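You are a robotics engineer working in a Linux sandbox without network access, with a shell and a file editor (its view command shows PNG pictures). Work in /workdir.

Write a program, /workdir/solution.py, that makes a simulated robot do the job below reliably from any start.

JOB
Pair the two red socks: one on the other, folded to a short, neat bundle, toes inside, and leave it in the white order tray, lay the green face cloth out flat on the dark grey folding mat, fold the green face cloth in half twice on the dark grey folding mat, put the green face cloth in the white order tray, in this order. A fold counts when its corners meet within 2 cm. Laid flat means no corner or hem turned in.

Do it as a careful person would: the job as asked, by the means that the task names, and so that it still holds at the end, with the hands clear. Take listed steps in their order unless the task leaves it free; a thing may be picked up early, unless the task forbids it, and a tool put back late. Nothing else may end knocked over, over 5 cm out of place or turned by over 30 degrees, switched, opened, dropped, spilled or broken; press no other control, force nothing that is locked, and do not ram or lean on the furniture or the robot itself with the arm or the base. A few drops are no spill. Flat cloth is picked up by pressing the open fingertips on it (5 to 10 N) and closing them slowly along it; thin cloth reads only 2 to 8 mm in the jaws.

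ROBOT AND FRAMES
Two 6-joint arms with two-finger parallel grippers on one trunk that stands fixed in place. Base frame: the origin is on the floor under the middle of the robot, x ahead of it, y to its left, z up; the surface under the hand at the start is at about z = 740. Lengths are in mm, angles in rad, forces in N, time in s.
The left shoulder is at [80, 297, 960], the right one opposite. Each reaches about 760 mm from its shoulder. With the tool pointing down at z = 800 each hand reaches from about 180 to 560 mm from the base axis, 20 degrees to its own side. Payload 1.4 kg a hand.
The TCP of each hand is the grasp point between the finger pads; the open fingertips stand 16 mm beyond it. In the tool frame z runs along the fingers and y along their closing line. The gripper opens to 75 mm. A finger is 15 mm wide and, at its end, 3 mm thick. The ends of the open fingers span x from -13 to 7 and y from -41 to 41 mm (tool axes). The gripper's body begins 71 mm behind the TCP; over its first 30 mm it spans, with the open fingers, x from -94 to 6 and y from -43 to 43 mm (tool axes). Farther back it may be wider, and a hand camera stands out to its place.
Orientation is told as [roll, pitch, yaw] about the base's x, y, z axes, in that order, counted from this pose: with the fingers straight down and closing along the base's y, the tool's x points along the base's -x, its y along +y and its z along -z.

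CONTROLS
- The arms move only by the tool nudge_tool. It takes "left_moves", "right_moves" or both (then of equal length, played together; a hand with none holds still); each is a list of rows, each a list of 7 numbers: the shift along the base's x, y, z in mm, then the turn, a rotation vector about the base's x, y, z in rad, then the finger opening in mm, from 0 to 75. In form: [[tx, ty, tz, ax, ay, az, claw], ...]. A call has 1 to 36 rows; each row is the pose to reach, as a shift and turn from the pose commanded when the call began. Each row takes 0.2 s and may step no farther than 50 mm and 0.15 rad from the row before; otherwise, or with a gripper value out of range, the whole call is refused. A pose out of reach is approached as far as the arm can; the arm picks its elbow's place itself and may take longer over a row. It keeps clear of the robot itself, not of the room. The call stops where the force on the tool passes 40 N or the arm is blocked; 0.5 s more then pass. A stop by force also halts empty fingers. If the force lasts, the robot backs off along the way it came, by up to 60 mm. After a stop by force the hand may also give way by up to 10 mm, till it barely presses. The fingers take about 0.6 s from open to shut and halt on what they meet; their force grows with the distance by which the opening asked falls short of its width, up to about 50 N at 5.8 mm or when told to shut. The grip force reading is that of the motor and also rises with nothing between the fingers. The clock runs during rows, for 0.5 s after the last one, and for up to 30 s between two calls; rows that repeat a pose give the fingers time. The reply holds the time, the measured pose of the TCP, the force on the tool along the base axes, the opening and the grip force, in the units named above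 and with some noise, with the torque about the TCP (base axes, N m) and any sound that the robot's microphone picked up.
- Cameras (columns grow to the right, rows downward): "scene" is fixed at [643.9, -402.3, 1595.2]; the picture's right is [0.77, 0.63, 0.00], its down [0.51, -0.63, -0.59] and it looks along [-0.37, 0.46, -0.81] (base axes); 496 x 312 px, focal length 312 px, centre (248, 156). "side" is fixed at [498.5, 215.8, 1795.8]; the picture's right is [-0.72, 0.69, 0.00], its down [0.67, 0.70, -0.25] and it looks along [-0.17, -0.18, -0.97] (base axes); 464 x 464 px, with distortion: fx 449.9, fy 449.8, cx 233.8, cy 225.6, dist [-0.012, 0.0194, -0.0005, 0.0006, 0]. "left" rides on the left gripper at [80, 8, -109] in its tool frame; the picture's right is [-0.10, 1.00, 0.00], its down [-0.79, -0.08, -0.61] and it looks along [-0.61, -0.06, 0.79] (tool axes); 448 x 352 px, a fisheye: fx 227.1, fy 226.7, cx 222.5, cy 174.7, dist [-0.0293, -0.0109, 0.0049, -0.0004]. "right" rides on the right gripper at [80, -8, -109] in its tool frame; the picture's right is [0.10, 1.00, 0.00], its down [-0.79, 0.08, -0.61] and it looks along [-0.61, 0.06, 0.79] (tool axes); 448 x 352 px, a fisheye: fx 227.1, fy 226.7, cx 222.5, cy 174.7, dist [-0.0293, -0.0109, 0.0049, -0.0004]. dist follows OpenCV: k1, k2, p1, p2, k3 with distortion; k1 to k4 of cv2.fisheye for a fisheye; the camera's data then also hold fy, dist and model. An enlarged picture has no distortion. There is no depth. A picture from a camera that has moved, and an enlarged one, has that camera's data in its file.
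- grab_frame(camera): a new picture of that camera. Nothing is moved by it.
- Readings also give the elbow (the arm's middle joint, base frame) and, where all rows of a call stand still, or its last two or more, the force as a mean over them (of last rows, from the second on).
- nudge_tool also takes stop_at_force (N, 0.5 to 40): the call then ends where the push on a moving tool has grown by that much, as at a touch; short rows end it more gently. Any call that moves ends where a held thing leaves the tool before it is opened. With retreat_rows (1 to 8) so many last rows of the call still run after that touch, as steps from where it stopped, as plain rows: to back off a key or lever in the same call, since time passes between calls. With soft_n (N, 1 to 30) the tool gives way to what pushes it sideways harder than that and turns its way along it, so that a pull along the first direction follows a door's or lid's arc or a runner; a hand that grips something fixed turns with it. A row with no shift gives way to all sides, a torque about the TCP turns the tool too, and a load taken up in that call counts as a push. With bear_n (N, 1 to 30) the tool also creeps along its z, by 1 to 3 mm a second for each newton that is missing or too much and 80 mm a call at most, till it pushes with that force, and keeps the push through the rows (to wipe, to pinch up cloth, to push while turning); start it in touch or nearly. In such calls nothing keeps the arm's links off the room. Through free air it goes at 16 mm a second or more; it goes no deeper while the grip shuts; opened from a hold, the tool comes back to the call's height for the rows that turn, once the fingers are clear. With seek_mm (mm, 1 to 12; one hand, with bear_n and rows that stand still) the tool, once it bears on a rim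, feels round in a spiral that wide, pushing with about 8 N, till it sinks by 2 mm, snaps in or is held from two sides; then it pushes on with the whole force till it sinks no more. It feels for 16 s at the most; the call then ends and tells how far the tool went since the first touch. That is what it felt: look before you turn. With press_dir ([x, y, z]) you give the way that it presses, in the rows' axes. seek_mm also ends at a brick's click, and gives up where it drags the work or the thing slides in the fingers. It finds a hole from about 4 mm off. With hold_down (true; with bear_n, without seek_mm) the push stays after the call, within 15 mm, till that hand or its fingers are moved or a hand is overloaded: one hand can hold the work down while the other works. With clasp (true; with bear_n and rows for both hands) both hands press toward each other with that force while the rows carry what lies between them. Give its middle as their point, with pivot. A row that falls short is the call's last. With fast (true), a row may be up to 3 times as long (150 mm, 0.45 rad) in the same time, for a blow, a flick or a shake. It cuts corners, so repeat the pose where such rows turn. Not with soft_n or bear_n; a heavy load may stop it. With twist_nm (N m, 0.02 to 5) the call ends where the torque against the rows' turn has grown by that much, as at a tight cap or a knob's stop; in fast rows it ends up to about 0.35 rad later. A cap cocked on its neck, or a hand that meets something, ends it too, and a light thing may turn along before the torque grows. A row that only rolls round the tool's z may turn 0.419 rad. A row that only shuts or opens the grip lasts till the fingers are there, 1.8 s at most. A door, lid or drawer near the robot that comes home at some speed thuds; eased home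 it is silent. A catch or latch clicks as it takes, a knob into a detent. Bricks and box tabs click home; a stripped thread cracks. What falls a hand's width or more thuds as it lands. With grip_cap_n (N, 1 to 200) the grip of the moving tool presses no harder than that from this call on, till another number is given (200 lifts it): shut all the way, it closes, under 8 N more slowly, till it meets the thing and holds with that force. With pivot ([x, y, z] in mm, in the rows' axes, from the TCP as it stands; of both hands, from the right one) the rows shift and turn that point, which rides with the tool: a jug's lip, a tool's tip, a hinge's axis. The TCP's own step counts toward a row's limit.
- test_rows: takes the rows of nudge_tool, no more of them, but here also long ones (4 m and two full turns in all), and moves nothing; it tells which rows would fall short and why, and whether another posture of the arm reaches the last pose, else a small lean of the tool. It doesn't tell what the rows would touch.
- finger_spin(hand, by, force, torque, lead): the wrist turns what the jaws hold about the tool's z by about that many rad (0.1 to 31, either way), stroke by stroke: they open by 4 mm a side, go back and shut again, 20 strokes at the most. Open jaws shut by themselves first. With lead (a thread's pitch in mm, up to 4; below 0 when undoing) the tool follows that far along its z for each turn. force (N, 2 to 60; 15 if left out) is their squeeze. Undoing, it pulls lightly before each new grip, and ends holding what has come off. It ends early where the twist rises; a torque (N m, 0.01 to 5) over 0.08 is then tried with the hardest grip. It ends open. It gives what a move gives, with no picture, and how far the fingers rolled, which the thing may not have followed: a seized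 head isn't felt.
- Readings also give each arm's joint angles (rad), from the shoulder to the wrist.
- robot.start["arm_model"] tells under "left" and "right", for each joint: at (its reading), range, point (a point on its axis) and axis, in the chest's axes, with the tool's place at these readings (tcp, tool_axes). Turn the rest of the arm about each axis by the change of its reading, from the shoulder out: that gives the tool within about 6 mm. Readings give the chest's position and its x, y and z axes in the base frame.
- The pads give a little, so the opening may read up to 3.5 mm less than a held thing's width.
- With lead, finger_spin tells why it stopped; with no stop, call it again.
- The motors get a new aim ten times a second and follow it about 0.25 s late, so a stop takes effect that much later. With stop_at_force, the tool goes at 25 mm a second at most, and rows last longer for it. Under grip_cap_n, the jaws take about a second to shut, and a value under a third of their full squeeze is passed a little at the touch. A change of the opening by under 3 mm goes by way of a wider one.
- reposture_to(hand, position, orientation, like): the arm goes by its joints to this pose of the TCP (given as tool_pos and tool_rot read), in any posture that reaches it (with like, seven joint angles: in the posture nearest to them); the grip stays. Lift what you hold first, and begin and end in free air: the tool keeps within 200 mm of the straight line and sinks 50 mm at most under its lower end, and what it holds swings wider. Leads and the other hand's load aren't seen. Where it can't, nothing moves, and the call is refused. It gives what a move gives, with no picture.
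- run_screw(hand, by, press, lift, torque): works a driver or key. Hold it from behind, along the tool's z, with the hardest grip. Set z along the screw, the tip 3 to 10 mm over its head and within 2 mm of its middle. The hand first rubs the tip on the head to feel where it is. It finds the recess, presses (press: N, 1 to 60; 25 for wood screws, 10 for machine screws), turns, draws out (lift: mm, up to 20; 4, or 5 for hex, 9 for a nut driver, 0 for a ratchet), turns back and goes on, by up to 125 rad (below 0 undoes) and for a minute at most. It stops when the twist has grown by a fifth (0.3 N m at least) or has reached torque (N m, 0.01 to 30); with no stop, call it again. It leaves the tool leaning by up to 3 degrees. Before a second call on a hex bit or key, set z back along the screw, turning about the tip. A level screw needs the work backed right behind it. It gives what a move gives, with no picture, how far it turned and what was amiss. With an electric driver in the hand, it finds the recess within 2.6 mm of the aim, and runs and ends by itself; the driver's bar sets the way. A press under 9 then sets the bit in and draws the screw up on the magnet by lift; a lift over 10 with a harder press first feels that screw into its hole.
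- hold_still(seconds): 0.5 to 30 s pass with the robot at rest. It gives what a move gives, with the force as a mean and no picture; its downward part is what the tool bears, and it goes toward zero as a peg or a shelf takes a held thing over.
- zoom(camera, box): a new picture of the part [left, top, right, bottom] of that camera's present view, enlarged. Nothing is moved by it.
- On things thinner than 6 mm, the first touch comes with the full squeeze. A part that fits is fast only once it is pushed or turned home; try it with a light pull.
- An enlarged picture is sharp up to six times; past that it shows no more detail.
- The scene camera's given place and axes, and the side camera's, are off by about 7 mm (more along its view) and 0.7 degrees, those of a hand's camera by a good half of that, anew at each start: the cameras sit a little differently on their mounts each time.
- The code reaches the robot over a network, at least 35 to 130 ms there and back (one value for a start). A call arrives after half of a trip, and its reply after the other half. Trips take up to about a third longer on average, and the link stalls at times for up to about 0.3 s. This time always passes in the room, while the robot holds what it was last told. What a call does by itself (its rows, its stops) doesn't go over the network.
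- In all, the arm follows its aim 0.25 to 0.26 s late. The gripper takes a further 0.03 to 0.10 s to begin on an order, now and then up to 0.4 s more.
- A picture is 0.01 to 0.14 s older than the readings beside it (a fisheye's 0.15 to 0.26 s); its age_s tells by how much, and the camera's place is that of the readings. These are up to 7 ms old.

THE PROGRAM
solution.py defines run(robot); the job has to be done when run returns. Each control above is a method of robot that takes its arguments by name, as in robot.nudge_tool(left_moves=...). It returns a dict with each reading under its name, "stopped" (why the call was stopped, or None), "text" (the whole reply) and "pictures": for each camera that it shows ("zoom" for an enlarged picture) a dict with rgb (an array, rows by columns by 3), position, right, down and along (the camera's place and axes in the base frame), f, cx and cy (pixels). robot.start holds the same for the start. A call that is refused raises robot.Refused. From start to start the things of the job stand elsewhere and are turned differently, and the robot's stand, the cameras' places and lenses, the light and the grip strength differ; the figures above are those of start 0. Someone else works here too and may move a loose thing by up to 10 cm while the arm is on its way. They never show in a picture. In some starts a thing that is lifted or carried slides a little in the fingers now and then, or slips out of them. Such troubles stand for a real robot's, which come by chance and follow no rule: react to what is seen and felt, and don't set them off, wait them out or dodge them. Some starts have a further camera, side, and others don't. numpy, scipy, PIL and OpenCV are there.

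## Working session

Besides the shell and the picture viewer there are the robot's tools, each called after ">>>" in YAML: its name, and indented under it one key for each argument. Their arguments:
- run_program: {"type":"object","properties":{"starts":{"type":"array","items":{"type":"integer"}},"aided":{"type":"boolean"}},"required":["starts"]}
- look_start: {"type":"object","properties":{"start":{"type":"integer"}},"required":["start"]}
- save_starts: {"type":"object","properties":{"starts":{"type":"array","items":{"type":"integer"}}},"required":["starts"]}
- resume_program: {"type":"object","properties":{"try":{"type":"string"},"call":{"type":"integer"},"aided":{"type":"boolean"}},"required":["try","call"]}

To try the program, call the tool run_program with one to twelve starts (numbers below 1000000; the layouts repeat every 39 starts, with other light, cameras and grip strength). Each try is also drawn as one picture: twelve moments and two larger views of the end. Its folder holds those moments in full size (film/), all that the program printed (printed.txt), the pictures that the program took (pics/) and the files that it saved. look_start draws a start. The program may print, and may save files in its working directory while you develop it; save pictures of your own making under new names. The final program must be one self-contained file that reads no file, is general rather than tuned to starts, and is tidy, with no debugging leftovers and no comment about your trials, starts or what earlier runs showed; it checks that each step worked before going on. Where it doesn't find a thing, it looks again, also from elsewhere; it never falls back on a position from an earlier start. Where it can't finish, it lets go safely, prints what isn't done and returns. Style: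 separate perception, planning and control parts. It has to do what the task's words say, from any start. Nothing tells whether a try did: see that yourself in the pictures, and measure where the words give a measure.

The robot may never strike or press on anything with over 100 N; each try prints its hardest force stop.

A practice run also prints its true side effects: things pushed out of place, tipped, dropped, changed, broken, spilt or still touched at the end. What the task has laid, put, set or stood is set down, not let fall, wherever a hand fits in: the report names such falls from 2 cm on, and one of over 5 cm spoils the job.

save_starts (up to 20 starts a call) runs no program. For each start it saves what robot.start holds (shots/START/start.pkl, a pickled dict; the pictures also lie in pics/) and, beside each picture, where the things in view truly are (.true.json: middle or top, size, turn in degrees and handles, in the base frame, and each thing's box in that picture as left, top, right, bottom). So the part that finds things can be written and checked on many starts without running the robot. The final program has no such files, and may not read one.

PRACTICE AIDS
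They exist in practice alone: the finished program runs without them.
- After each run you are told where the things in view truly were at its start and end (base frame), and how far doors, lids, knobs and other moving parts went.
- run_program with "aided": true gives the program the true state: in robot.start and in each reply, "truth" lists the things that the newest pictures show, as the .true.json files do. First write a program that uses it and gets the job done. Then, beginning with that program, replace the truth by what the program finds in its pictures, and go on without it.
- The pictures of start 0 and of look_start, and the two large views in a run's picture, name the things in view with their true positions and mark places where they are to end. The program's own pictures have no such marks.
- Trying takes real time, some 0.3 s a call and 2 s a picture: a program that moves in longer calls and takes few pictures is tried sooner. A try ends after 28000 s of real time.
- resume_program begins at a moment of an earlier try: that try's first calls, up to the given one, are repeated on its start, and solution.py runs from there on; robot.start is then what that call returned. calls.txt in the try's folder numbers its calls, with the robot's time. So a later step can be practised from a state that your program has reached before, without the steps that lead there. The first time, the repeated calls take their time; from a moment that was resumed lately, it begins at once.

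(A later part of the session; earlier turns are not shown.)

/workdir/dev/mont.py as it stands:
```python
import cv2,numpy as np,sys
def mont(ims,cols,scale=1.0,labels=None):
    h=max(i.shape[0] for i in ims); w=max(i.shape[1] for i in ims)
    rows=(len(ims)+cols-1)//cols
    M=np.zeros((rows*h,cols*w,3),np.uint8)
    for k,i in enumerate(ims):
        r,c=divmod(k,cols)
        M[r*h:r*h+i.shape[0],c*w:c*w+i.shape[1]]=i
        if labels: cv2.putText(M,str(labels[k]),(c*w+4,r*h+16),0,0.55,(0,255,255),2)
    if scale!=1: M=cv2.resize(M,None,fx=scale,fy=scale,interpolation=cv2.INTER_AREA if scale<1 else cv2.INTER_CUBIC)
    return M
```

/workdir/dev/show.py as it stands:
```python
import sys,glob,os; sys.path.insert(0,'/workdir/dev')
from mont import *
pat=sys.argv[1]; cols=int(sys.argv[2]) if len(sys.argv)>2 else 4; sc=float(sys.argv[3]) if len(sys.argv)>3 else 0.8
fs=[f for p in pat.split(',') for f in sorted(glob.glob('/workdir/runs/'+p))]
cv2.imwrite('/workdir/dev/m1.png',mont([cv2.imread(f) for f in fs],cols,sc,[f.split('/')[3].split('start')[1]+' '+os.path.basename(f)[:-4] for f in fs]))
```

>>> run_program:
  starts: [0,1,2,3,4,5,6,7,8,10,11,12]
  aided: true

```text
start 0: the program ran to its end; ended at 57 s after 25 calls; force stops 0; side effects: none; picture: runs/008_start0/film.png
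truly, at the start (base frame, mm): white order tray top [390.0, 399.0, 745.0], turned 97.0 degrees; red sock middle [287.0, 130.0, 746.0]; red sock middle [437.0, 110.0, 746.0]; green face cloth middle [373.0, -164.0, 760.0]; dark grey folding mat top [350.0, 130.0, 742.0], turned 90.0 degrees; white order tray middle [390.0, 399.0, 761.0], turned -83.0 degrees; brown folding box lid flap middle [330.0, -357.0, 741.0], turned to 0.0 degrees (shut 90.0, open 0.0)
truly, at the end (base frame, mm): white order tray top [390.0, 400.0, 745.0], turned 97.0 degrees; red sock middle [344.0, 542.0, 752.0]; red sock middle [457.0, 127.0, 757.0]; green face cloth middle [264.0, 215.0, 760.0]; dark grey folding mat top [350.0, 130.0, 742.0], turned 90.0 degrees; brown folding box left back ear middle [217.0, -549.0, 741.0], turned to 0.0 degrees (shut 90.0, open 0.0); brown folding box left lid wing middle [228.0, -447.0, 741.0], turned to 0.0 degrees (shut 90.0, open 0.0); brown folding box back wall middle [330.0, -548.0, 741.0], turned to -0.0 degrees (shut 90.0, open 0.0); brown folding box lid middle [330.0, -450.0, 741.0], turned to 0.0 degrees (shut 90.0, open 0.0); brown folding box left side middle [217.0, -652.0, 741.0], turned to -0.0 degrees (shut 90.0, open 0.0); brown folding box middle [330.0, -652.0, 741.0], turned 0.0 degrees; brown folding box lid flap middle [330.0, -357.0, 741.0], turned to 0.0 degrees (shut 90.0, open 0.0); white order tray middle [390.0, 400.0, 761.0], turned -83.0 degrees; brown folding box right back ear middle [443.0, -549.0, 741.0], turned to 0.0 degrees (shut 90.0, open 0.0); brown folding box right lid wing middle [432.0, -447.0, 741.0], turned to 0.0 degrees (shut 90.0, open 0.0); brown folding box left front ear middle [217.0, -754.0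, 741.0], turned to -0.0 degrees (shut 90.0, open 0.0)
truly, parts that move: brown folding box lid flap turns from 90 (shut) to 0 (open) degrees: 0 at the start, 0 to 0 on the way, 0 at the end; brown folding box left back ear turns from 90 (shut) to 0 (open) degrees: 0 at the start, 0 to 0 on the way, 0 at the end; brown folding box left lid wing turns from 90 (shut) to 0 (open) degrees: 0 at the start, 0 to 0 on the way, 0 at the end; brown folding box back wall turns from 90 (shut) to 0 (open) degrees: -0 at the start, -0 to -0 on the way, -0 at the end; brown folding box left side turns from 90 (shut) to 0 (open) degrees: -0 at the start, -0 to -0 on the way, -0 at the end; brown folding box lid turns from 90 (shut) to 0 (open) degrees: 0 at the start, 0 to 0 on the way, 0 at the end; brown folding box right back ear turns from 90 (shut) to 0 (open) degrees: 0 at the start, 0 to 0 on the way, 0 at the end; brown folding box right lid wing turns from 90 (shut) to 0 (open) degrees: 0 at the start, 0 to 0 on the way, 0 at the end

start 1: the program ran to its end; ended at 62 s after 41 calls; force stops 0; side effects: none; picture: runs/008_start1/film.png
truly, at the start (base frame, mm): white order tray top [500.0, 215.0, 744.0], turned 90.0 degrees; red sock middle [437.0, -70.0, 746.0]; red sock middle [587.0, -90.0, 746.0]; green face cloth middle [549.0, -364.0, 757.0]; dark grey folding mat top [500.0, -70.0, 742.0], turned 90.0 degrees; white order tray middle [500.0, 215.0, 760.0], turned -90.0 degrees; brown folding box lid flap middle [480.0, -557.0, 741.0], turned to 0.0 degrees (shut 90.0, open 0.0)
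truly, at the end (base frame, mm): white order tray top [500.0, 215.0, 744.0], turned 90.0 degrees; red sock middle [475.0, -43.0, 757.0]; red sock middle [587.0, -90.0, 746.0]; green face cloth middle [549.0, -364.0, 757.0]; dark grey folding mat top [500.0, -70.0, 742.0], turned 90.0 degrees; brown folding box left lid wing middle [378.0, -647.0, 741.0], turned to 0.0 degrees (shut 90.0, open 0.0); brown folding box lid flap middle [480.0, -557.0, 741.0], turned to 0.0 degrees (shut 90.0, open 0.0); brown folding box left back ear middle [367.0, -749.0, 741.0], turned to 0.0 degrees (shut 90.0, open 0.0); brown folding box lid middle [480.0, -650.0, 741.0], turned to 0.0 degrees (shut 90.0, open 0.0); blue t-shirt middle [554.0, 620.0, 742.0]; brown folding box back wall middle [480.0, -748.0, 741.0], turned to -0.0 degrees (shut 90.0, open 0.0); brown folding box left side middle [367.0, -852.0, 741.0], turned to -0.0 degrees (shut 90.0, open 0.0); brown folding box right lid wing middle [582.0, -647.0, 741.0], turned to 0.0 degrees (shut 90.0, open 0.0)
truly, parts that move: brown folding box lid flap turns from 90 (shut) to 0 (open) degrees: 0 at the start, 0 to 0 on the way, 0 at the end; brown folding box left lid wing turns from 90 (shut) to 0 (open) degrees: 0 at the start, 0 to 0 on the way, 0 at the end; brown folding box left back ear turns from 90 (shut) to 0 (open) degrees: 0 at the start, 0 to 0 on the way, 0 at the end; brown folding box lid turns from 90 (shut) to 0 (open) degrees: 0 at the start, 0 to 0 on the way, 0 at the end; brown folding box back wall turns from 90 (shut) to 0 (open) degrees: -0 at the start, -0 to -0 on the way, -0 at the end; brown folding box left side turns from 90 (shut) to 0 (open) degrees: -0 at the start, -0 to -0 on the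 way, -0 at the end; brown folding box right lid wing turns from 90 (shut) to 0 (open) degrees: 0 at the start, 0 to 0 on the way, 0 at the end; brown folding box right back ear turns from 90 (shut) to 0 (open) degrees: 0 at the start, 0 to 0 on the way, 0 at the end

start 2: the program ran to its end; ended at 51 s after 25 calls; force stops 0; side effects: none; picture: runs/008_start2/film.png
truly, at the start (base frame, mm): white order tray top [450.0, 265.0, 744.0], turned 90.0 degrees; red sock middle [387.0, -20.0, 746.0]; red sock middle [537.0, -40.0, 746.0]; green face cloth middle [414.0, -303.0, 760.0]; dark grey folding mat top [450.0, -20.0, 742.0], turned 90.0 degrees; white order tray middle [450.0, 265.0, 760.0], turned -90.0 degrees; brown folding box lid flap middle [430.0, -507.0, 741.0], turned to 0.0 degrees (shut 90.0, open 0.0)
truly, at the end (base frame, mm): white order tray top [450.0, 265.0, 744.0], turned 90.0 degrees; red sock middle [419.0, -14.0, 751.0]; red sock middle [571.0, -3.0, 759.0]; green face cloth middle [328.0, 28.0, 759.0]; dark grey folding mat top [450.0, -20.0, 742.0], turned 90.0 degrees; brown folding box left lid wing middle [328.0, -597.0, 741.0], turned to 0.0 degrees (shut 90.0, open 0.0); brown folding box lid flap middle [430.0, -507.0, 741.0], turned to 0.0 degrees (shut 90.0, open 0.0); brown folding box left back ear middle [317.0, -699.0, 741.0], turned to 0.0 degrees (shut 90.0, open 0.0); brown folding box lid middle [430.0, -600.0, 741.0], turned to 0.0 degrees (shut 90.0, open 0.0); brown folding box back wall middle [430.0, -698.0, 741.0], turned to -0.0 degrees (shut 90.0, open 0.0); blue t-shirt middle [504.0, 670.0, 742.0]; brown folding box left side middle [317.0, -802.0, 741.0], turned to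 -0.0 degrees (shut 90.0, open 0.0); brown folding box right lid wing middle [532.0, -597.0, 741.0], turned to 0.0 degrees (shut 90.0, open 0.0); white order tray middle [450.0, 265.0, 760.0], turned -90.0 degrees; brown folding box middle [430.0, -802.0, 741.0], turned 0.0 degrees; brown folding box right back ear middle [543.0, -699.0, 741.0], turned to 0.0 degrees (shut 90.0, open 0.0)
truly, parts that move: brown folding box lid flap turns from 90 (shut) to 0 (open) degrees: 0 at the start, 0 to 0 on the way, 0 at the end; brown folding box left lid wing turns from 90 (shut) to 0 (open) degrees: 0 at the start, 0 to 0 on the way, 0 at the end; brown folding box left back ear turns from 90 (shut) to 0 (open) degrees: 0 at the start, 0 to 0 on the way, 0 at the end; brown folding box lid turns from 90 (shut) to 0 (open) degrees: 0 at the start, 0 to 0 on the way, 0 at the end; brown folding box back wall turns from 90 (shut) to 0 (open) degrees: -0 at the start, -0 to -0 on the way, -0 at the end; brown folding box left side turns from 90 (shut) to 0 (open) degrees: -0 at the start, -0 to -0 on the way, -0 at the end; brown folding box right lid wing turns from 90 (shut) to 0 (open) degrees: 0 at the start, 0 to 0 on the way, 0 at the end; brown folding box right back ear turns from 90 (shut) to 0 (open) degrees: 0 at the start, 0 to 0 on the way, 0 at the end

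start 3: the program ran to its end; ended at 71 s after 41 calls; force stops 0; side effects: none; picture: runs/008_start3/film.png
truly, at the start (base frame, mm): white order tray top [431.0, 366.0, 744.0], turned -89.0 degrees; red sock middle [287.0, 80.0, 746.0]; red sock middle [437.0, 60.0, 746.0]; green face cloth middle [378.0, -203.0, 760.0]; dark grey folding mat top [350.0, 80.0, 742.0], turned 90.0 degrees; white order tray middle [431.0, 366.0, 760.0], turned 91.0 degrees; brown folding box lid flap middle [330.0, -407.0, 741.0], turned to 0.0 degrees (shut 90.0, open 0.0)
truly, at the end (base frame, mm): white order tray top [431.0, 366.0, 744.0], turned -89.0 degrees; red sock middle [366.0, 463.0, 766.0]; red sock middle [501.0, 75.0, 755.0]; green face cloth middle [267.0, 134.0, 762.0]; dark grey folding mat top [350.0, 80.0, 742.0], turned 90.0 degrees; brown folding box left lid wing middle [228.0, -497.0, 741.0], turned to 0.0 degrees (shut 90.0, open 0.0); brown folding box left back ear middle [217.0, -599.0, 741.0], turned to 0.0 degrees (shut 90.0, open 0.0); brown folding box lid middle [330.0, -500.0, 741.0], turned to 0.0 degrees (shut 90.0, open 0.0); brown folding box back wall middle [330.0, -598.0, 741.0], turned to -0.0 degrees (shut 90.0, open 0.0); brown folding box lid flap middle [330.0, -407.0, 741.0], turned to 0.0 degrees (shut 90.0, open 0.0); brown folding box left side middle [217.0, -702.0, 741.0], turned to -0.0 degrees (shut 90.0, open 0.0); brown folding box right lid wing middle [432.0, -497.0, 741.0], turned to 0.0 degrees (shut 90.0, open 0.0); brown folding box middle [330.0, -702.0, 741.0], turned 0.0 degrees; brown folding box right back ear middle [443.0, -599.0, 741.0], turned to 0.0 degrees (shut 90.0,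 open 0.0); brown folding box right side middle [443.0, -702.0, 741.0], turned to -0.0 degrees (shut 90.0, open 0.0); white order tray middle [431.0, 366.0, 760.0], turned 91.0 degrees
truly, parts that move: brown folding box lid flap turns from 90 (shut) to 0 (open) degrees: 0 at the start, 0 to 0 on the way, 0 at the end; brown folding box left lid wing turns from 90 (shut) to 0 (open) degrees: 0 at the start, 0 to 0 on the way, 0 at the end; brown folding box left back ear turns from 90 (shut) to 0 (open) degrees: 0 at the start, 0 to 0 on the way, 0 at the end; brown folding box lid turns from 90 (shut) to 0 (open) degrees: 0 at the start, 0 to 0 on the way, 0 at the end; brown folding box back wall turns from 90 (shut) to 0 (open) degrees: -0 at the start, -0 to -0 on the way, -0 at the end; brown folding box left side turns from 90 (shut) to 0 (open) degrees: -0 at the start, -0 to -0 on the way, -0 at the end; brown folding box right lid wing turns from 90 (shut) to 0 (open) degrees: 0 at the start, 0 to 0 on the way, 0 at the end; brown folding box right back ear turns from 90 (shut) to 0 (open) degrees: 0 at the start, 0 to 0 on the way, 0 at the end

start 4: the program ran to its end; ended at 77 s after 41 calls; force stops 0; side effects: none; picture: runs/008_start4/film.png
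truly, at the start (base frame, mm): white order tray top [654.0, 323.0, 745.0], turned 85.0 degrees; red sock middle [337.0, 80.0, 746.0]; red sock middle [487.0, 60.0, 746.0]; green face cloth middle [345.0, -206.0, 758.0]; dark grey folding mat top [400.0, 80.0, 742.0], turned 90.0 degrees; brown folding box lid flap middle [380.0, -407.0, 741.0], turned to 0.0 degrees (shut 90.0, open 0.0); white order tray middle [654.0, 323.0, 761.0], turned -95.0 degrees; brown folding box left lid wing middle [278.0, -497.0, 741.0], turned to 0.0 degrees (shut 90.0, open 0.0)
truly, at the end (base frame, mm): white order tray top [654.0, 323.0, 745.0], turned 85.0 degrees; red sock middle [341.0, 464.0, 754.0]; red sock middle [514.0, 83.0, 757.0]; green face cloth middle [346.0, 137.0, 753.0]; dark grey folding mat top [400.0, 80.0, 742.0], turned 90.0 degrees; brown folding box left lid wing middle [278.0, -497.0, 741.0], turned to 0.0 degrees (shut 90.0, open 0.0); brown folding box left back ear middle [267.0, -599.0, 741.0], turned to 0.0 degrees (shut 90.0, open 0.0); brown folding box lid middle [380.0, -500.0, 741.0], turned to 0.0 degrees (shut 90.0, open 0.0); brown folding box back wall middle [380.0, -598.0, 741.0], turned to -0.0 degrees (shut 90.0, open 0.0); brown folding box lid flap middle [380.0, -407.0, 741.0], turned to 0.0 degrees (shut 90.0, open 0.0); brown folding box left side middle [267.0, -702.0, 741.0], turned to -0.0 degrees (shut 90.0, open 0.0); brown folding box middle [380.0, -702.0, 741.0], turned 0.0 degrees; brown folding box right lid wing middle [482.0, -497.0, 741.0], turned to 0.0 degrees (shut 90.0, open 0.0); brown folding box right back ear middle [493.0, -599.0, 741.0], turned to 0.0 degrees (shut 90.0, open 0.0); brown folding box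 left front ear middle [267.0, -804.0, 741.0], turned to -0.0 degrees (shut 90.0, open 0.0); blue t-shirt middle [454.0, 770.0, 742.0]
truly, parts that move: brown folding box lid flap turns from 90 (shut) to 0 (open) degrees: 0 at the start, 0 to 0 on the way, 0 at the end; brown folding box left lid wing turns from 90 (shut) to 0 (open) degrees: 0 at the start, 0 to 0 on the way, 0 at the end; brown folding box left back ear turns from 90 (shut) to 0 (open) degrees: 0 at the start, 0 to 0 on the way, 0 at the end; brown folding box lid turns from 90 (shut) to 0 (open) degrees: 0 at the start, 0 to 0 on the way, 0 at the end; brown folding box back wall turns from 90 (shut) to 0 (open) degrees: -0 at the start, -0 to -0 on the way, -0 at the end; brown folding box left side turns from 90 (shut) to 0 (open) degrees: -0 at the start, -0 to -0 on the way, -0 at the end; brown folding box right lid wing turns from 90 (shut) to 0 (open) degrees: 0 at the start, 0 to 0 on the way, 0 at the end; brown folding box right back ear turns from 90 (shut) to 0 (open) degrees: 0 at the start, 0 to 0 on the way, 0 at the end

start 5: the program ran to its end; ended at 66 s after 41 calls; force stops 0; side effects: none; picture: runs/008_start5/film.png
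truly, at the start (base frame, mm): white order tray top [564.0, 317.0, 744.0], turned -87.0 degrees; red sock middle [437.0, 30.0, 746.0]; red sock middle [587.0, 10.0, 746.0]; green face cloth middle [471.0, -257.0, 759.0]; dark grey folding mat top [500.0, 30.0, 742.0], turned 90.0 degrees; white order tray middle [564.0, 317.0, 760.0], turned 93.0 degrees
truly, at the end (base frame, mm): white order tray top [564.0, 317.0, 744.0], turned -87.0 degrees; red sock middle [491.0, 88.0, 752.0]; red sock middle [587.0, 10.0, 746.0]; green face cloth middle [376.0, 37.0, 756.0]; dark grey folding mat top [500.0, 30.0, 742.0], turned 90.0 degrees; brown folding box left lid wing middle [378.0, -547.0, 741.0], turned to 0.0 degrees (shut 90.0, open 0.0); brown folding box left back ear middle [367.0, -649.0, 741.0], turned to 0.0 degrees (shut 90.0, open 0.0); brown folding box lid middle [480.0, -550.0, 741.0], turned to 0.0 degrees (shut 90.0, open 0.0); brown folding box lid flap middle [480.0, -457.0, 741.0], turned to 0.0 degrees (shut 90.0, open 0.0); brown folding box left side middle [367.0, -752.0, 741.0], turned to -0.0 degrees (shut 90.0, open 0.0); brown folding box back wall middle [480.0, -648.0, 741.0], turned to -0.0 degrees (shut 90.0, open 0.0); brown folding box middle [480.0, -752.0, 741.0], turned 0.0 degrees; brown folding box right lid wing middle [582.0, -547.0, 741.0], turned to 0.0 degrees (shut 90.0, open 0.0); blue t-shirt middle [554.0, 720.0, 742.0]; brown folding box left front ear middle [367.0, -854.0, 741.0], turned to -0.0 degrees (shut 90.0, open 0.0); white order tray middle [564.0, 317.0, 760.0], turned 93.0 degrees
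truly, parts that move: brown folding box left lid wing turns from 90 (shut) to 0 (open) degrees: 0 at the start, 0 to 0 on the way, 0 at the end; brown folding box left back ear turns from 90 (shut) to 0 (open) degrees: 0 at the start, 0 to 0 on the way, 0 at the end; brown folding box lid turns from 90 (shut) to 0 (open) degrees: 0 at the start, 0 to 0 on the way, 0 at the end; brown folding box lid flap turns from 90 (shut) to 0 (open) degrees: 0 at the start, 0 to 0 on the way, 0 at the end; brown folding box left side turns from 90 (shut) to 0 (open) degrees: -0 at the start, -0 to -0 on the way, -0 at the end; brown folding box back wall turns from 90 (shut) to 0 (open) degrees: -0 at the start, -0 to -0 on the way, -0 at the end; brown folding box right lid wing turns from 90 (shut) to 0 (open) degrees: 0 at the start, 0 to 0 on the way, 0 at the end; brown folding box left front ear turns from 90 (shut) to 0 (open) degrees: -0 at the start, -0 to -0 on the way, -0 at the end

start 6: the program ran to its end; ended at 48 s after 25 calls; force stops 0; side effects: none; picture: runs/008_start6/film.png
truly, at the start (base frame, mm): white order tray top [450.0, 365.0, 744.0], turned 90.0 degrees; red sock middle [387.0, 80.0, 746.0]; red sock middle [576.0, 54.0, 746.0]; green face cloth middle [474.0, -202.0, 758.0]; dark grey folding mat top [450.0, 80.0, 742.0], turned 90.0 degrees; white order tray middle [450.0, 365.0, 760.0], turned -90.0 degrees; brown folding box lid flap middle [430.0, -407.0, 741.0], turned to 0.0 degrees (shut 90.0, open 0.0)
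truly, at the end (base frame, mm): white order tray top [450.0, 365.0, 744.0], turned 90.0 degrees; red sock middle [334.0, 475.0, 764.0]; red sock middle [590.0, 81.0, 753.0]; green face cloth middle [474.0, -202.0, 758.0]; dark grey folding mat top [450.0, 80.0, 742.0], turned 90.0 degrees; white order tray middle [450.0, 365.0, 760.0], turned -90.0 degrees; blue t-shirt middle [504.0, 770.0, 742.0]
truly, parts that move: brown folding box lid flap turns from 90 (shut) to 0 (open) degrees: 0 at the start, 0 to 0 on the way, 0 at the end; brown folding box left lid wing turns from 90 (shut) to 0 (open) degrees: 0 at the start, 0 to 0 on the way, 0 at the end; brown folding box left back ear turns from 90 (shut) to 0 (open) degrees: 0 at the start, 0 to 0 on the way, 0 at the end; brown folding box lid turns from 90 (shut) to 0 (open) degrees: 0 at the start, 0 to 0 on the way, 0 at the end; brown folding box left side turns from 90 (shut) to 0 (open) degrees: -0 at the start, -0 to -0 on the way, -0 at the end; brown folding box back wall turns from 90 (shut) to 0 (open) degrees: -0 at the start, -0 to -0 on the way, -0 at the end; brown folding box left front ear turns from 90 (shut) to 0 (open) degrees: -0 at the start, -0 to -0 on the way, -0 at the end; brown folding box right lid wing turns from 90 (shut) to 0 (open) degrees: 0 at the start, 0 to 0 on the way, 0 at the end

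start 7: the program ran to its end; ended at 52 s after 25 calls; force stops 0; side effects: none; picture: runs/008_start7/film.png
truly, at the start (base frame, mm): white order tray top [350.0, 365.0, 744.0], turned 90.0 degrees; red sock middle [287.0, 80.0, 746.0]; red sock middle [437.0, 60.0, 746.0]; green face cloth middle [331.0, -201.0, 759.0]; dark grey folding mat top [350.0, 80.0, 742.0], turned 90.0 degrees; white order tray middle [350.0, 365.0, 760.0], turned -90.0 degrees; brown folding box lid flap middle [330.0, -407.0, 741.0], turned to 0.0 degrees (shut 90.0, open 0.0)
truly, at the end (base frame, mm): white order tray top [350.0, 365.0, 744.0], turned 90.0 degrees; red sock middle [353.0, 469.0, 763.0]; red sock middle [437.0, 60.0, 745.0]; green face cloth middle [279.0, 108.0, 757.0]; dark grey folding mat top [350.0, 80.0, 742.0], turned 90.0 degrees; brown folding box left lid wing middle [228.0, -497.0, 741.0], turned to 0.0 degrees (shut 90.0, open 0.0); brown folding box left back ear middle [217.0, -599.0, 741.0], turned to 0.0 degrees (shut 90.0, open 0.0); brown folding box lid middle [330.0, -500.0, 741.0], turned to 0.0 degrees (shut 90.0, open 0.0); brown folding box back wall middle [330.0, -598.0, 741.0], turned to -0.0 degrees (shut 90.0, open 0.0); brown folding box lid flap middle [330.0, -407.0, 741.0], turned to 0.0 degrees (shut 90.0, open 0.0); brown folding box left side middle [217.0, -702.0, 741.0], turned to -0.0 degrees (shut 90.0, open 0.0); brown folding box right lid wing middle [432.0, -497.0, 741.0], turned to 0.0 degrees (shut 90.0, open 0.0); white order tray middle [350.0, 365.0, 760.0], turned -90.0 degrees; brown folding box middle [330.0, -702.0, 741.0], turned 0.0 degrees; brown folding box right back ear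 middle [443.0, -599.0, 741.0], turned to 0.0 degrees (shut 90.0, open 0.0); brown folding box right side middle [443.0, -702.0, 741.0], turned to -0.0 degrees (shut 90.0, open 0.0)
truly, parts that move: brown folding box lid flap turns from 90 (shut) to 0 (open) degrees: 0 at the start, 0 to 0 on the way, 0 at the end; brown folding box left lid wing turns from 90 (shut) to 0 (open) degrees: 0 at the start, 0 to 0 on the way, 0 at the end; brown folding box left back ear turns from 90 (shut) to 0 (open) degrees: 0 at the start, 0 to 0 on the way, 0 at the end; brown folding box lid turns from 90 (shut) to 0 (open) degrees: 0 at the start, 0 to 0 on the way, 0 at the end; brown folding box back wall turns from 90 (shut) to 0 (open) degrees: -0 at the start, -0 to -0 on the way, -0 at the end; brown folding box left side turns from 90 (shut) to 0 (open) degrees: -0 at the start, -0 to -0 on the way, -0 at the end; brown folding box right lid wing turns from 90 (shut) to 0 (open) degrees: 0 at the start, 0 to 0 on the way, 0 at the end; brown folding box right back ear turns from 90 (shut) to 0 (open) degrees: 0 at the start, 0 to 0 on the way, 0 at the end

start 8: the program ran to its end; ended at 70 s after 41 calls; force stops 0; side effects: none; picture: runs/008_start8/film.png
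truly, at the start (base frame, mm): white order tray top [500.0, 265.0, 744.0], turned 90.0 degrees; red sock middle [437.0, -20.0, 746.0]; red sock middle [587.0, -40.0, 746.0]; green face cloth middle [505.0, -295.0, 759.0]; dark grey folding mat top [500.0, -20.0, 742.0], turned 90.0 degrees; white order tray middle [500.0, 265.0, 760.0], turned -90.0 degrees
truly, at the end (base frame, mm): white order tray top [500.0, 265.0, 744.0], turned 90.0 degrees; red sock middle [481.0, -13.0, 753.0]; red sock middle [587.0, -40.0, 746.0]; green face cloth middle [382.0, -14.0, 759.0]; dark grey folding mat top [500.0, -20.0, 742.0], turned 90.0 degrees; brown folding box left lid wing middle [378.0, -597.0, 741.0], turned to 0.0 degrees (shut 90.0, open 0.0); brown folding box left back ear middle [367.0, -699.0, 741.0], turned to 0.0 degrees (shut 90.0, open 0.0); brown folding box lid flap middle [480.0, -507.0, 741.0], turned to 0.0 degrees (shut 90.0, open 0.0); brown folding box lid middle [480.0, -600.0, 741.0], turned to 0.0 degrees (shut 90.0, open 0.0); brown folding box back wall middle [480.0, -698.0, 741.0], turned to -0.0 degrees (shut 90.0, open 0.0); brown folding box left side middle [367.0, -802.0, 741.0], turned to -0.0 degrees (shut 90.0, open 0.0); blue t-shirt middle [554.0, 670.0, 742.0]; brown folding box right lid wing middle [582.0, -597.0, 741.0], turned to 0.0 degrees (shut 90.0, open 0.0); white order tray middle [500.0, 265.0, 760.0], turned -90.0 degrees; brown folding box middle [480.0, -802.0, 741.0], turned 0.0 degrees
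truly, parts that move: brown folding box left lid wing turns from 90 (shut) to 0 (open) degrees: 0 at the start, 0 to 0 on the way, 0 at the end; brown folding box left back ear turns from 90 (shut) to 0 (open) degrees: 0 at the start, 0 to 0 on the way, 0 at the end; brown folding box lid flap turns from 90 (shut) to 0 (open) degrees: 0 at the start, 0 to 0 on the way, 0 at the end; brown folding box lid turns from 90 (shut) to 0 (open) degrees: 0 at the start, 0 to 0 on the way, 0 at the end; brown folding box back wall turns from 90 (shut) to 0 (open) degrees: -0 at the start, -0 to -0 on the way, -0 at the end; brown folding box left side turns from 90 (shut) to 0 (open) degrees: -0 at the start, -0 to -0 on the way, -0 at the end; brown folding box right lid wing turns from 90 (shut) to 0 (open) degrees: 0 at the start, 0 to 0 on the way, 0 at the end; brown folding box right back ear turns from 90 (shut) to 0 (open) degrees: 0 at the start, 0 to 0 on the way, 0 at the end

start 10: the program ran to its end; ended at 47 s after 25 calls; force stops 0; side effects: none; picture: runs/008_start10/film.png
truly, at the start (base frame, mm): white order tray top [450.0, 265.0, 744.0], turned 90.0 degrees; red sock middle [387.0, -20.0, 746.0]; red sock middle [537.0, -40.0, 746.0]; green face cloth middle [469.0, -304.0, 759.0]; dark grey folding mat top [450.0, -20.0, 742.0], turned 90.0 degrees; white order tray middle [450.0, 265.0, 760.0], turned -90.0 degrees
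truly, at the end (base frame, mm): white order tray top [450.0, 265.0, 744.0], turned 90.0 degrees; red sock middle [438.0, -11.0, 755.0]; red sock middle [537.0, -40.0, 745.0]; green face cloth middle [358.0, -17.0, 759.0]; dark grey folding mat top [450.0, -20.0, 742.0], turned 90.0 degrees; brown folding box left lid wing middle [328.0, -597.0, 741.0], turned to 0.0 degrees (shut 90.0, open 0.0); brown folding box lid flap middle [430.0, -507.0, 741.0], turned to 0.0 degrees (shut 90.0, open 0.0); brown folding box left back ear middle [317.0, -699.0, 741.0], turned to 0.0 degrees (shut 90.0, open 0.0); brown folding box lid middle [430.0, -600.0, 741.0], turned to 0.0 degrees (shut 90.0, open 0.0); brown folding box back wall middle [430.0, -698.0, 741.0], turned to -0.0 degrees (shut 90.0, open 0.0); brown folding box left side middle [317.0, -802.0, 741.0], turned to -0.0 degrees (shut 90.0, open 0.0); brown folding box right lid wing middle [532.0, -597.0, 741.0], turned to 0.0 degrees (shut 90.0, open 0.0); blue t-shirt middle [504.0, 670.0, 742.0]; brown folding box middle [430.0, -802.0, 741.0], turned 0.0 degrees; white order tray middle [450.0, 265.0, 760.0], turned -90.0 degrees; brown folding box right back ear middle [543.0, -699.0, 741.0], turned to 0.0 degrees (shut 90.0, open 0.0)
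truly, parts that move: brown folding box left lid wing turns from 90 (shut) to 0 (open) degrees: 0 at the start, 0 to 0 on the way, 0 at the end; brown folding box left back ear turns from 90 (shut) to 0 (open) degrees: 0 at the start, 0 to 0 on the way, 0 at the end; brown folding box lid flap turns from 90 (shut) to 0 (open) degrees: 0 at the start, 0 to 0 on the way, 0 at the end; brown folding box lid turns from 90 (shut) to 0 (open) degrees: 0 at the start, 0 to 0 on the way, 0 at the end; brown folding box back wall turns from 90 (shut) to 0 (open) degrees: -0 at the start, -0 to -0 on the way, -0 at the end; brown folding box left side turns from 90 (shut) to 0 (open) degrees: -0 at the start, -0 to -0 on the way, -0 at the end; brown folding box right lid wing turns from 90 (shut) to 0 (open) degrees: 0 at the start, 0 to 0 on the way, 0 at the end; brown folding box right back ear turns from 90 (shut) to 0 (open) degrees: 0 at the start, 0 to 0 on the way, 0 at the end

start 11: the program ran to its end; ended at 79 s after 41 calls; force stops 0; side effects: none; picture: runs/008_start11/film.png
truly, at the start (base frame, mm): white order tray top [559.0, 441.0, 744.0], turned -89.0 degrees; red sock middle [387.0, 130.0, 746.0]; red sock middle [537.0, 110.0, 746.0]; green face cloth middle [458.0, -149.0, 759.0]; dark grey folding mat top [450.0, 130.0, 742.0], turned 90.0 degrees; white order tray middle [559.0, 441.0, 760.0], turned 91.0 degrees; brown folding box lid flap middle [430.0, -357.0, 741.0], turned to 0.0 degrees (shut 90.0, open 0.0)
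truly, at the end (base frame, mm): white order tray top [559.0, 441.0, 744.0], turned -89.0 degrees; red sock middle [340.0, 539.0, 755.0]; red sock middle [572.0, 130.0, 756.0]; green face cloth middle [326.0, 94.0, 755.0]; dark grey folding mat top [450.0, 130.0, 742.0], turned 90.0 degrees; brown folding box left back ear middle [317.0, -549.0, 741.0], turned to 0.0 degrees (shut 90.0, open 0.0); brown folding box left lid wing middle [328.0, -447.0, 741.0], turned to 0.0 degrees (shut 90.0, open 0.0); brown folding box left side middle [317.0, -652.0, 741.0], turned to -0.0 degrees (shut 90.0, open 0.0); brown folding box back wall middle [430.0, -548.0, 741.0], turned to -0.0 degrees (shut 90.0, open 0.0); brown folding box lid middle [430.0, -450.0, 741.0], turned to 0.0 degrees (shut 90.0, open 0.0); brown folding box middle [430.0, -652.0, 741.0], turned 0.0 degrees; brown folding box left front ear middle [317.0, -754.0, 741.0], turned to -0.0 degrees (shut 90.0, open 0.0); brown folding box lid flap middle [430.0, -357.0, 741.0], turned to 0.0 degrees (shut 90.0, open 0.0); brown folding box front wall middle [430.0, -755.0, 741.0], turned to -0.0 degrees (shut 90.0, open 0.0); brown folding box right lid wing middle [532.0, -447.0, 741.0], turned to 0.0 degrees (shut 90.0, open 0.0); brown folding box right back ear middle [543.0, -549.0, 741.0], turned to 0.0 degrees (shut 90.0, open 0.0)
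truly, parts that move: brown folding box lid flap turns from 90 (shut) to 0 (open) degrees: 0 at the start, 0 to 0 on the way, 0 at the end; brown folding box left back ear turns from 90 (shut) to 0 (open) degrees: 0 at the start, 0 to 0 on the way, 0 at the end; brown folding box left lid wing turns from 90 (shut) to 0 (open) degrees: 0 at the start, 0 to 0 on the way, 0 at the end; brown folding box left side turns from 90 (shut) to 0 (open) degrees: -0 at the start, -0 to -0 on the way, -0 at the end; brown folding box back wall turns from 90 (shut) to 0 (open) degrees: -0 at the start, -0 to -0 on the way, -0 at the end; brown folding box lid turns from 90 (shut) to 0 (open) degrees: 0 at the start, 0 to 0 on the way, 0 at the end; brown folding box front wall turns from 90 (shut) to 0 (open) degrees: -0 at the start, -0 to -0 on the way, -0 at the end; brown folding box right lid wing turns from 90 (shut) to 0 (open) degrees: 0 at the start, 0 to 0 on the way, 0 at the end

start 12: the program ran to its end; ended at 37 s after 25 calls; force stops 0; side effects: none; picture: runs/008_start12/film.png
truly, at the start (base frame, mm): white order tray top [500.0, 415.0, 744.0], turned 90.0 degrees; red sock middle [437.0, 130.0, 746.0]; red sock middle [587.0, 110.0, 746.0]; green face cloth middle [494.0, -138.0, 759.0]; dark grey folding mat top [500.0, 130.0, 742.0], turned 90.0 degrees; white order tray middle [500.0, 415.0, 760.0], turned -90.0 degrees
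truly, at the end (base frame, mm): white order tray top [500.0, 415.0, 744.0], turned 90.0 degrees; red sock middle [461.0, 153.0, 758.0]; red sock middle [587.0, 110.0, 746.0]; green face cloth middle [494.0, -138.0, 759.0]; dark grey folding mat top [500.0, 130.0, 742.0], turned 90.0 degrees; white order tray middle [500.0, 415.0, 760.0], turned -90.0 degrees
truly, parts that move: brown folding box left back ear turns from 90 (shut) to 0 (open) degrees: 0 at the start, 0 to 0 on the way, 0 at the end; brown folding box left lid wing turns from 90 (shut) to 0 (open) degrees: 0 at the start, 0 to 0 on the way, 0 at the end; brown folding box left side turns from 90 (shut) to 0 (open) degrees: -0 at the start, -0 to -0 on the way, -0 at the end; brown folding box back wall turns from 90 (shut) to 0 (open) degrees: -0 at the start, -0 to -0 on the way, -0 at the end; brown folding box lid turns from 90 (shut) to 0 (open) degrees: 0 at the start, 0 to 0 on the way, 0 at the end; brown folding box left front ear turns from 90 (shut) to 0 (open) degrees: -0 at the start, -0 to -0 on the way, -0 at the end; brown folding box lid flap turns from 90 (shut) to 0 (open) degrees: 0 at the start, 0 to 0 on the way, 0 at the end; brown folding box front wall turns from 90 (shut) to 0 (open) degrees: -0 at the start, -0 to -0 on the way, -0 at the end
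```

```bash
cd /workdir && python3 dev/show.py "008*/s*heap_side.png" 4 0.75 && cp dev/m1.png dev/m2.png && python3 dev/show.py "008*/s*lift1*.png" 6 0.55; for s in 1 12 6; do cut -c1-230 runs/008_start$s/log.txt | tail -18; echo; done
```

```text
{'name': 'green face cloth', 'centre': [549.0, -364.0, 757.0], 'corners': [[447.0, -358.0, 751.0], [567.0, -453.0, 756.0], [707.0, -316.0, 743.0], [597.0, -266.0, 743.0]], 'top_z': 792.0}
#21 [34|85] nudge  L20 [475.5 -43.4 744.8] Fz=1.9 g=4.3/6
#22 [35|96] nudge  L21 [482.2 -48.7 897.9] Fz=1.5 g=4.3/6 !left hand out of reach, : ow 4 (row 4: the arm can't take that pose from this posture; short by 17.0 mm and 0.0 rad)
#23 [36|101] nudge  L10 [480.4 -43.7 883.4] Fz=1.8 g=70.3/0 !left hand out of reach, :  1 (row 1: the arm can't take that pose from this posture; short by 27.0 mm and 0.035 rad)
#24 [38|104] nudge  L21 [481.2 -42.8 883.2] Fz=1.5 g=0.1/40 !left hand out of reach, : ow 1 (row 1: the arm can't take that pose from this posture; short by 37.0 mm and 0.0 rad)
#25 [42|107] nudge  L16 [234.6 525.2 931.7] Fz=-2.3 g=74.2/0
#27 [44|111] nudge  R15 [ 610.8 -355.9  859.7] Fz=0.1 g=45.9/0 !right hand out of reach,: 10 (row 10: the arm can't take that pose from this posture; short by 7.0 mm and 0.017 rad)
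#28 [45|112] nudge  R8 [ 605.8 -355.5  861.3] Fz=1.2 g=40.2/0 !right hand out of reach,: ow 1 (row 1: the arm can't take that pose from this posture; short by 15.0 mm and 0.0 rad)
#29 [46|112] nudge  R2 [ 596.2 -355.8  829.2] Fz=1.7 g=40.2/0
#30 [48|114] nudge  R7 [ 587.8 -355.1  810.3] Fz=-1.0 g=0.2/40
#31 [49|115] nudge  R2 [ 599.2 -355.2  836.6] Fz=-2.0 g=0.2/40
#32 [50|116] nudge  R3 [ 606.1 -355.3  849.8] Fz=0.1 g=0.2/40 !right hand out of reach,: ow 1 (row 1: the arm can't take that pose from this posture; short by 28.0 mm and 0.0 rad)
#35 [54|121] nudge  R15 [ 482.7 -131.4 1132.2] Fz=-5.4 g=0.2/40
{'name': 'green face cloth', 'centre': [549.0, -364.0, 757.0], 'corners': [[447.0, -358.0, 751.0], [567.0, -453.0, 756.0], [707.0, -316.0, 743.0], [597.0, -266.0, 743.0]], 'top_z': 792.0}
#37 [57|125] nudge  R13 [375.8  63.4 760.2] Fz=1.3 g=0.2/40
#38 [58|126] nudge  R3 [370.8  57.2 782.1] Fz=-3.1 g=40.2/0
#39 [62|129] nudge  R16 [ 232.3 -520.1  939.1] Fz=-2.0 g=75.0/0
{'name': 'green face cloth', 'centre': [549.0, -364.0, 757.0], 'corners': [[447.0, -358.0, 751.0], [567.0, -453.0, 756.0], [707.0, -316.0, 743.0], [597.0, -266.0, 743.0]], 'top_z': 792.0}

{'name': 'green face cloth', 'centre': [494.0, -138.0, 759.0], 'corners': [[395.0, -146.0, 752.0], [551.0, -228.0, 756.0], [618.0, -37.0, 743.0], [457.0, -54.0, 745.0]], 'top_z': 795.0}
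#5 [9|22] nudge  L16 [470.3 161.9 743.7] Fz=4.1 g=3.8/55
#6 [10|31] nudge  L21 [471.4 162.7 885.5] Fz=-1.6 g=3.8/55 !left hand out of reach, : row 5 (row 5: joint 4 at its end (1 is at the shoulder); short by 42.0 mm and 0.0 rad)
#7 [14|41] nudge  L10 [623.1 138.8 750.3] Fz=0.5 g=0.0/38
#8 [15|43] nudge  L21 [630.1 137.8 898.3] Fz=0.2 g=0.0/38 !left hand out of reach, : ow 4 (row 4: the arm can't take that pose from this posture; short by 20.0 mm and 0.0 rad)
#9 [19|45] nudge  L14 [224.4 522.8 934.5] Fz=-2.1 g=74.3/0
#11 [23|50] nudge  R17 [562.  -98.6 860.3] Fz=1.8 g=42.7/0 !right hand out of reach,: row 13 (row 13: joint 4 at its end (1 is at the shoulder); short by 31.0 mm and 0.035 rad)
#12 [24|51] nudge  R7 [ 557.7 -100.6  839.8] Fz=0.5 g=39.8/0 !right hand out of reach,: ow 1 (row 1: the arm can't take that pose from this posture; short by 10.0 mm and 0.0 rad)
#13 [24|52] nudge  R2 [ 554.6 -101.7  820.2] Fz=0.0 g=39.8/0
#14 [27|53] nudge  R7 [ 545.  -105.9  803.5] Fz=-2.4 g=0.0/42
#15 [28|54] nudge  R2 [557.7 -99.6 824.9] Fz=-1.4 g=0.0/43
#16 [28|55] nudge  R2 [558.3 -99.4 826.1] Fz=-2.1 g=0.0/42 !right hand out of reach,: row 1 (row 1: joint 4 at its end (1 is at the shoulder); short by 36.0 mm and 0.017 rad)
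#19 [32|60] nudge  R16 [ 426.6   10.1 1153.5] Fz=-0.8 g=0.0/42 !right hand out of reach,: row 12 (row 12: joint 4 at its end (1 is at the shoulder); short by 9.0 mm and 0.035 rad)
{'name': 'green face cloth', 'centre': [494.0, -138.0, 759.0], 'corners': [[395.0, -146.0, 752.0], [551.0, -228.0, 756.0], [618.0, -37.0, 743.0], [457.0, -54.0, 745.0]], 'top_z': 795.0}
#21 [35|64] nudge  R14 [371.6 242.4 814.1] Fz=0.9 g=0.0/42 !right hand out of reach,: row 11 (row 11: the arm is stretched; short by 39.0 mm and 0.035 rad)
#22 [36|65] nudge  R2 [371.7 243.7 815.6] Fz=1.4 g=39.8/0 !right hand out of reach,: row 2 (row 2: the arm is stretched; short by 24.0 mm and 0.0 rad)
#23 [37|66] nudge  R19 [370.  240.4 817.4] Fz=0.5 g=39.8/0 !right hand out of reach,: row 1 (row 1: the arm is stretched; short by 33.0 mm and 0.017 rad)
{'name': 'green face cloth', 'centre': [494.0, -138.0, 759.0], 'corners': [[395.0, -146.0, 752.0], [551.0, -228.0, 756.0], [618.0, -37.0, 743.0], [457.0, -54.0, 745.0]], 'top_z': 795.0}

{'name': 'green face cloth', 'centre': [474.0, -202.0, 758.0], 'corners': [[371.0, -188.0, 751.0], [491.0, -287.0, 770.0], [624.0, -133.0, 743.0], [559.0, -112.0, 746.0]], 'top_z': 793.0}
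#5 [13|31] nudge  L16 [424.6 106.2 739.9] Fz=0.4 g=5.0/8
#6 [18|58] nudge  L21 [349.6 481.3 834.8] Fz=1.9 g=70.1/0
#7 [23|72] nudge  L16 [617.2  81.4 745. ] Fz=2.2 g=3.7/52
#8 [24|80] nudge  L22 [629.3  75.3 902.4] Fz=1.1 g=3.7/51 !left hand out of reach, : ow 4 (row 4: the arm can't take that pose from this posture; short by 21.0 mm and 0.0 rad)
#9 [28|91] nudge  L15 [218.4 523.7 913.4] Fz=-1.8 g=74.4/0
#11 [31|95] nudge  R16 [ 576.  -174.1  858.7] Fz=0.4 g=42.4/0 !right hand out of reach,: row 12 (row 12: joint 4 at its end (1 is at the shoulder); short by 19.0 mm and 0.035 rad)
#12 [32|97] nudge  R7 [ 578.3 -171.4  833.7] Fz=0.9 g=40.5/0 !right hand out of reach,: ow 3 (row 3: the arm can't take that pose from this posture; short by 18.0 mm and 0.0 rad)
#13 [33|97] nudge  R2 [ 569.2 -174.   798.5] Fz=0.9 g=40.5/0
#14 [35|99] nudge  R7 [ 559.9 -176.3  781.3] Fz=-1.0 g=0.1/39
#15 [37|100] nudge  R2 [ 580.2 -168.9  827.1] Fz=1.1 g=0.1/40
#16 [37|101] nudge  R2 [ 577.3 -169.7  825.1] Fz=1.0 g=0.1/39 !right hand out of reach,: row 1 (row 1: joint 4 at its end (1 is at the shoulder); short by 22.0 mm and 0.0 rad)
#19 [42|107] nudge  R17 [ 419.7    3.4 1128.8] Fz=-5.5 g=0.1/39
{'name': 'green face cloth', 'centre': [474.0, -202.0, 758.0], 'corners': [[371.0, -188.0, 751.0], [491.0, -287.0, 770.0], [624.0, -133.0, 743.0], [559.0, -112.0, 746.0]], 'top_z': 793.0}
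#21 [45|111] nudge  R13 [324.7 208.6 753.1] Fz=1.4 g=0.1/39
#22 [46|112] nudge  R3 [322.3 203.3 771.2] Fz=-3.4 g=39.9/0
#23 [48|113] nudge  R19 [327.5 211.9 843. ] Fz=-0.3 g=39.9/0 !right hand out of reach,: ow 2 (row 2: the arm can't take that pose from this posture; short by 11.0 mm and 0.0 rad)
{'name': 'green face cloth', 'centre': [474.0, -202.0, 758.0], 'corners': [[371.0, -188.0, 751.0], [491.0, -287.0, 770.0], [624.0, -133.0, 743.0], [559.0, -112.0, 746.0]], 'top_z': 793.0}
```

View /workdir/dev/m2.png

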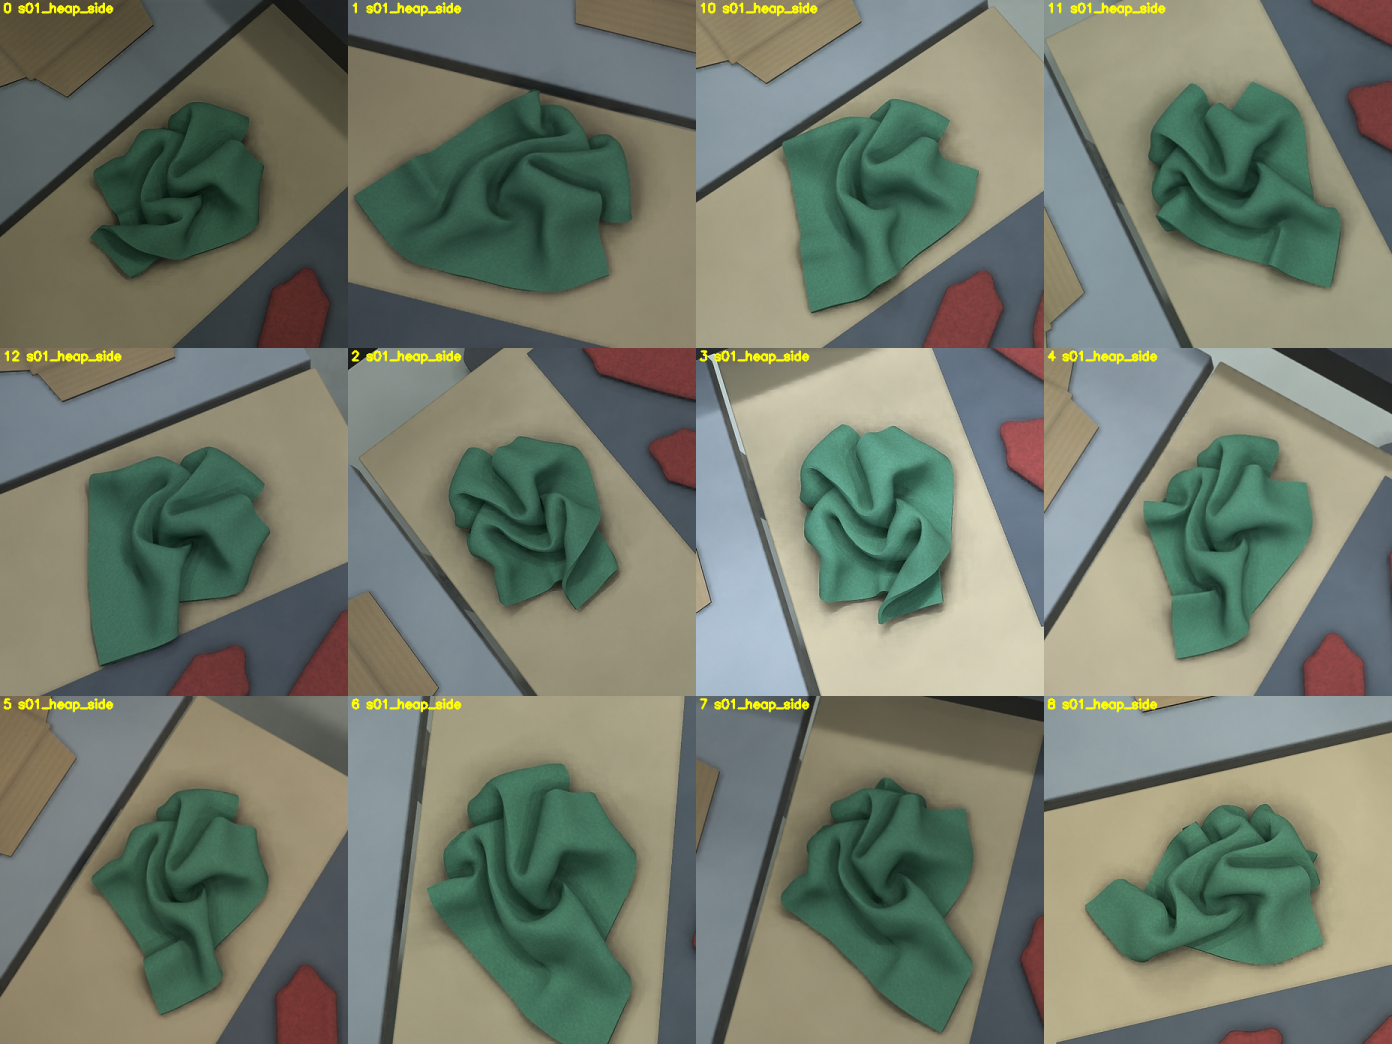

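View /workdir/dev/m1.png

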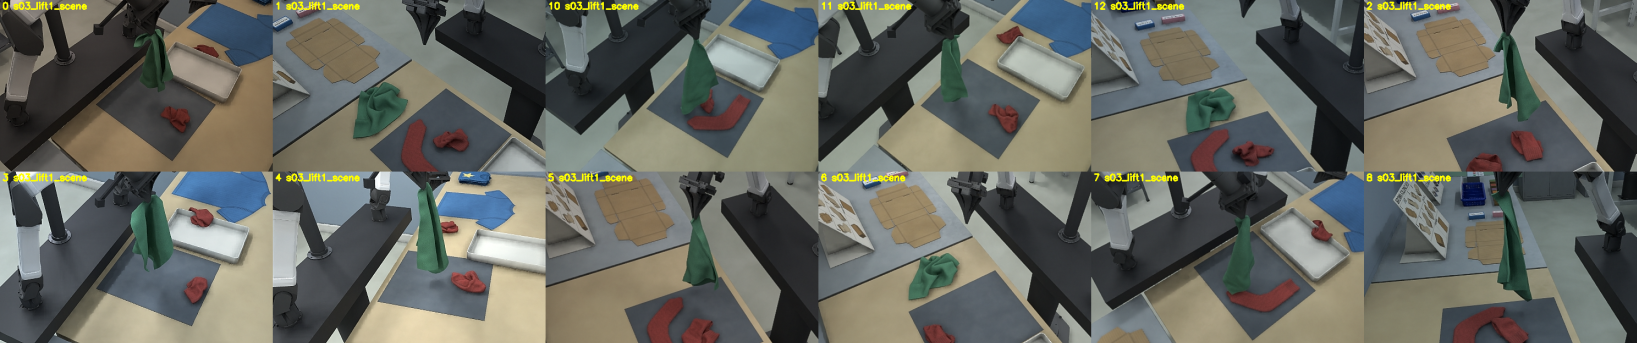

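```bash
cd /workdir && python3 dev/show.py "008*t[0234578]/s*laid_side.png,008*t1[01]/s*laid_side.png" 5 0.6 && cp dev/m1.png dev/m2.png; python3 dev/show.py "008*t[0234578]/s*lift0_right.png,008*t1[01]/s*lift0_right.png" 5 0.65; for s in 0 2 3 4 5 7 8 10 11; do echo -n "$s: "; grep -B1 "name" runs/008_start$s/log.txt | sed -n '3,4p' | sed 's/.*nudge//; s/.*corners//' | tr '\n' ' ' | cut -c1-220; echo; done; grep -h "g=" runs/008_start10/log.txt | cut -c1-150 | tail -12
```

```text
0: --   R13 [ 334.6   72.1 1133.2] Fz=-7.7 g=5.2/10 

2: --   R13 [ 432.5  -84.4 1122.4] Fz=5.3 g=5.5/7 

3: --   R12 [ 324.8   17.7 1131.3] Fz=-6.5 g=5.7/6 

4: --   R13 [ 375.5   16.8 1133.5] Fz=-5.4 g=2.7/52 

5: --   R13 [ 449.2  -43.8 1129.6] Fz=-4.8 g=3.3/8 

7: --   R18 [ 330.4   20.8 1124.1] Fz=-5.5 g=2.7/52 

8: --   R14 [ 480.   -78.2 1130.4] Fz=-1.0 g=4.7/10 

10: --   R16 [ 436.   -84.2 1123.4] Fz=-6.0 g=2.0/50 

11: --   R13 [ 396.8   35.  1140.5] Fz=-0.5 g=3.7/57 

#8 [20|68] nudge  L21 [573.7 -14.9 886.1] Fz=-0.5 g=0.0/38 !left hand out of reach, : ow 4 (row 4: the arm can't take that pose from this posture; sho
#9 [24|71] nudge  L16 [225.7 520.8 936.2] Fz=-1.8 g=74.2/0
#11 [27|75] nudge  R14 [ 590.1 -230.4  778.1] Fz=1.7 g=40.2/0
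#12 [28|77] nudge  R2 [ 591.5 -232.6  744.6] Fz=1.5 g=40.2/0
#13 [29|79] nudge  R2 [ 592.7 -232.4  739.4] Fz=9.4 g=40.2/0
#14 [32|85] nudge  R7 [ 588.3 -237.1  738.9] Fz=9.5 g=4.5/6
#15 [33|87] nudge  R2 [ 589.6 -237.4  740.8] Fz=4.4 g=2.7/18
#16 [34|92] nudge  R3 [ 594.1 -235.4  830.2] Fz=-0.2 g=2.0/50
#19 [38|109] nudge  R16 [ 436.   -84.2 1123.4] Fz=-6.0 g=2.0/50
#21 [42|127] nudge  R13 [325.1 108.4 754.4] Fz=0.7 g=2.0/50
#22 [43|132] nudge  R3 [325.3 109.1 784.1] Fz=-1.5 g=39.9/0
#23 [47|136] nudge  R17 [ 230.3 -518.9  939.3] Fz=-2.1 g=73.0/0
```

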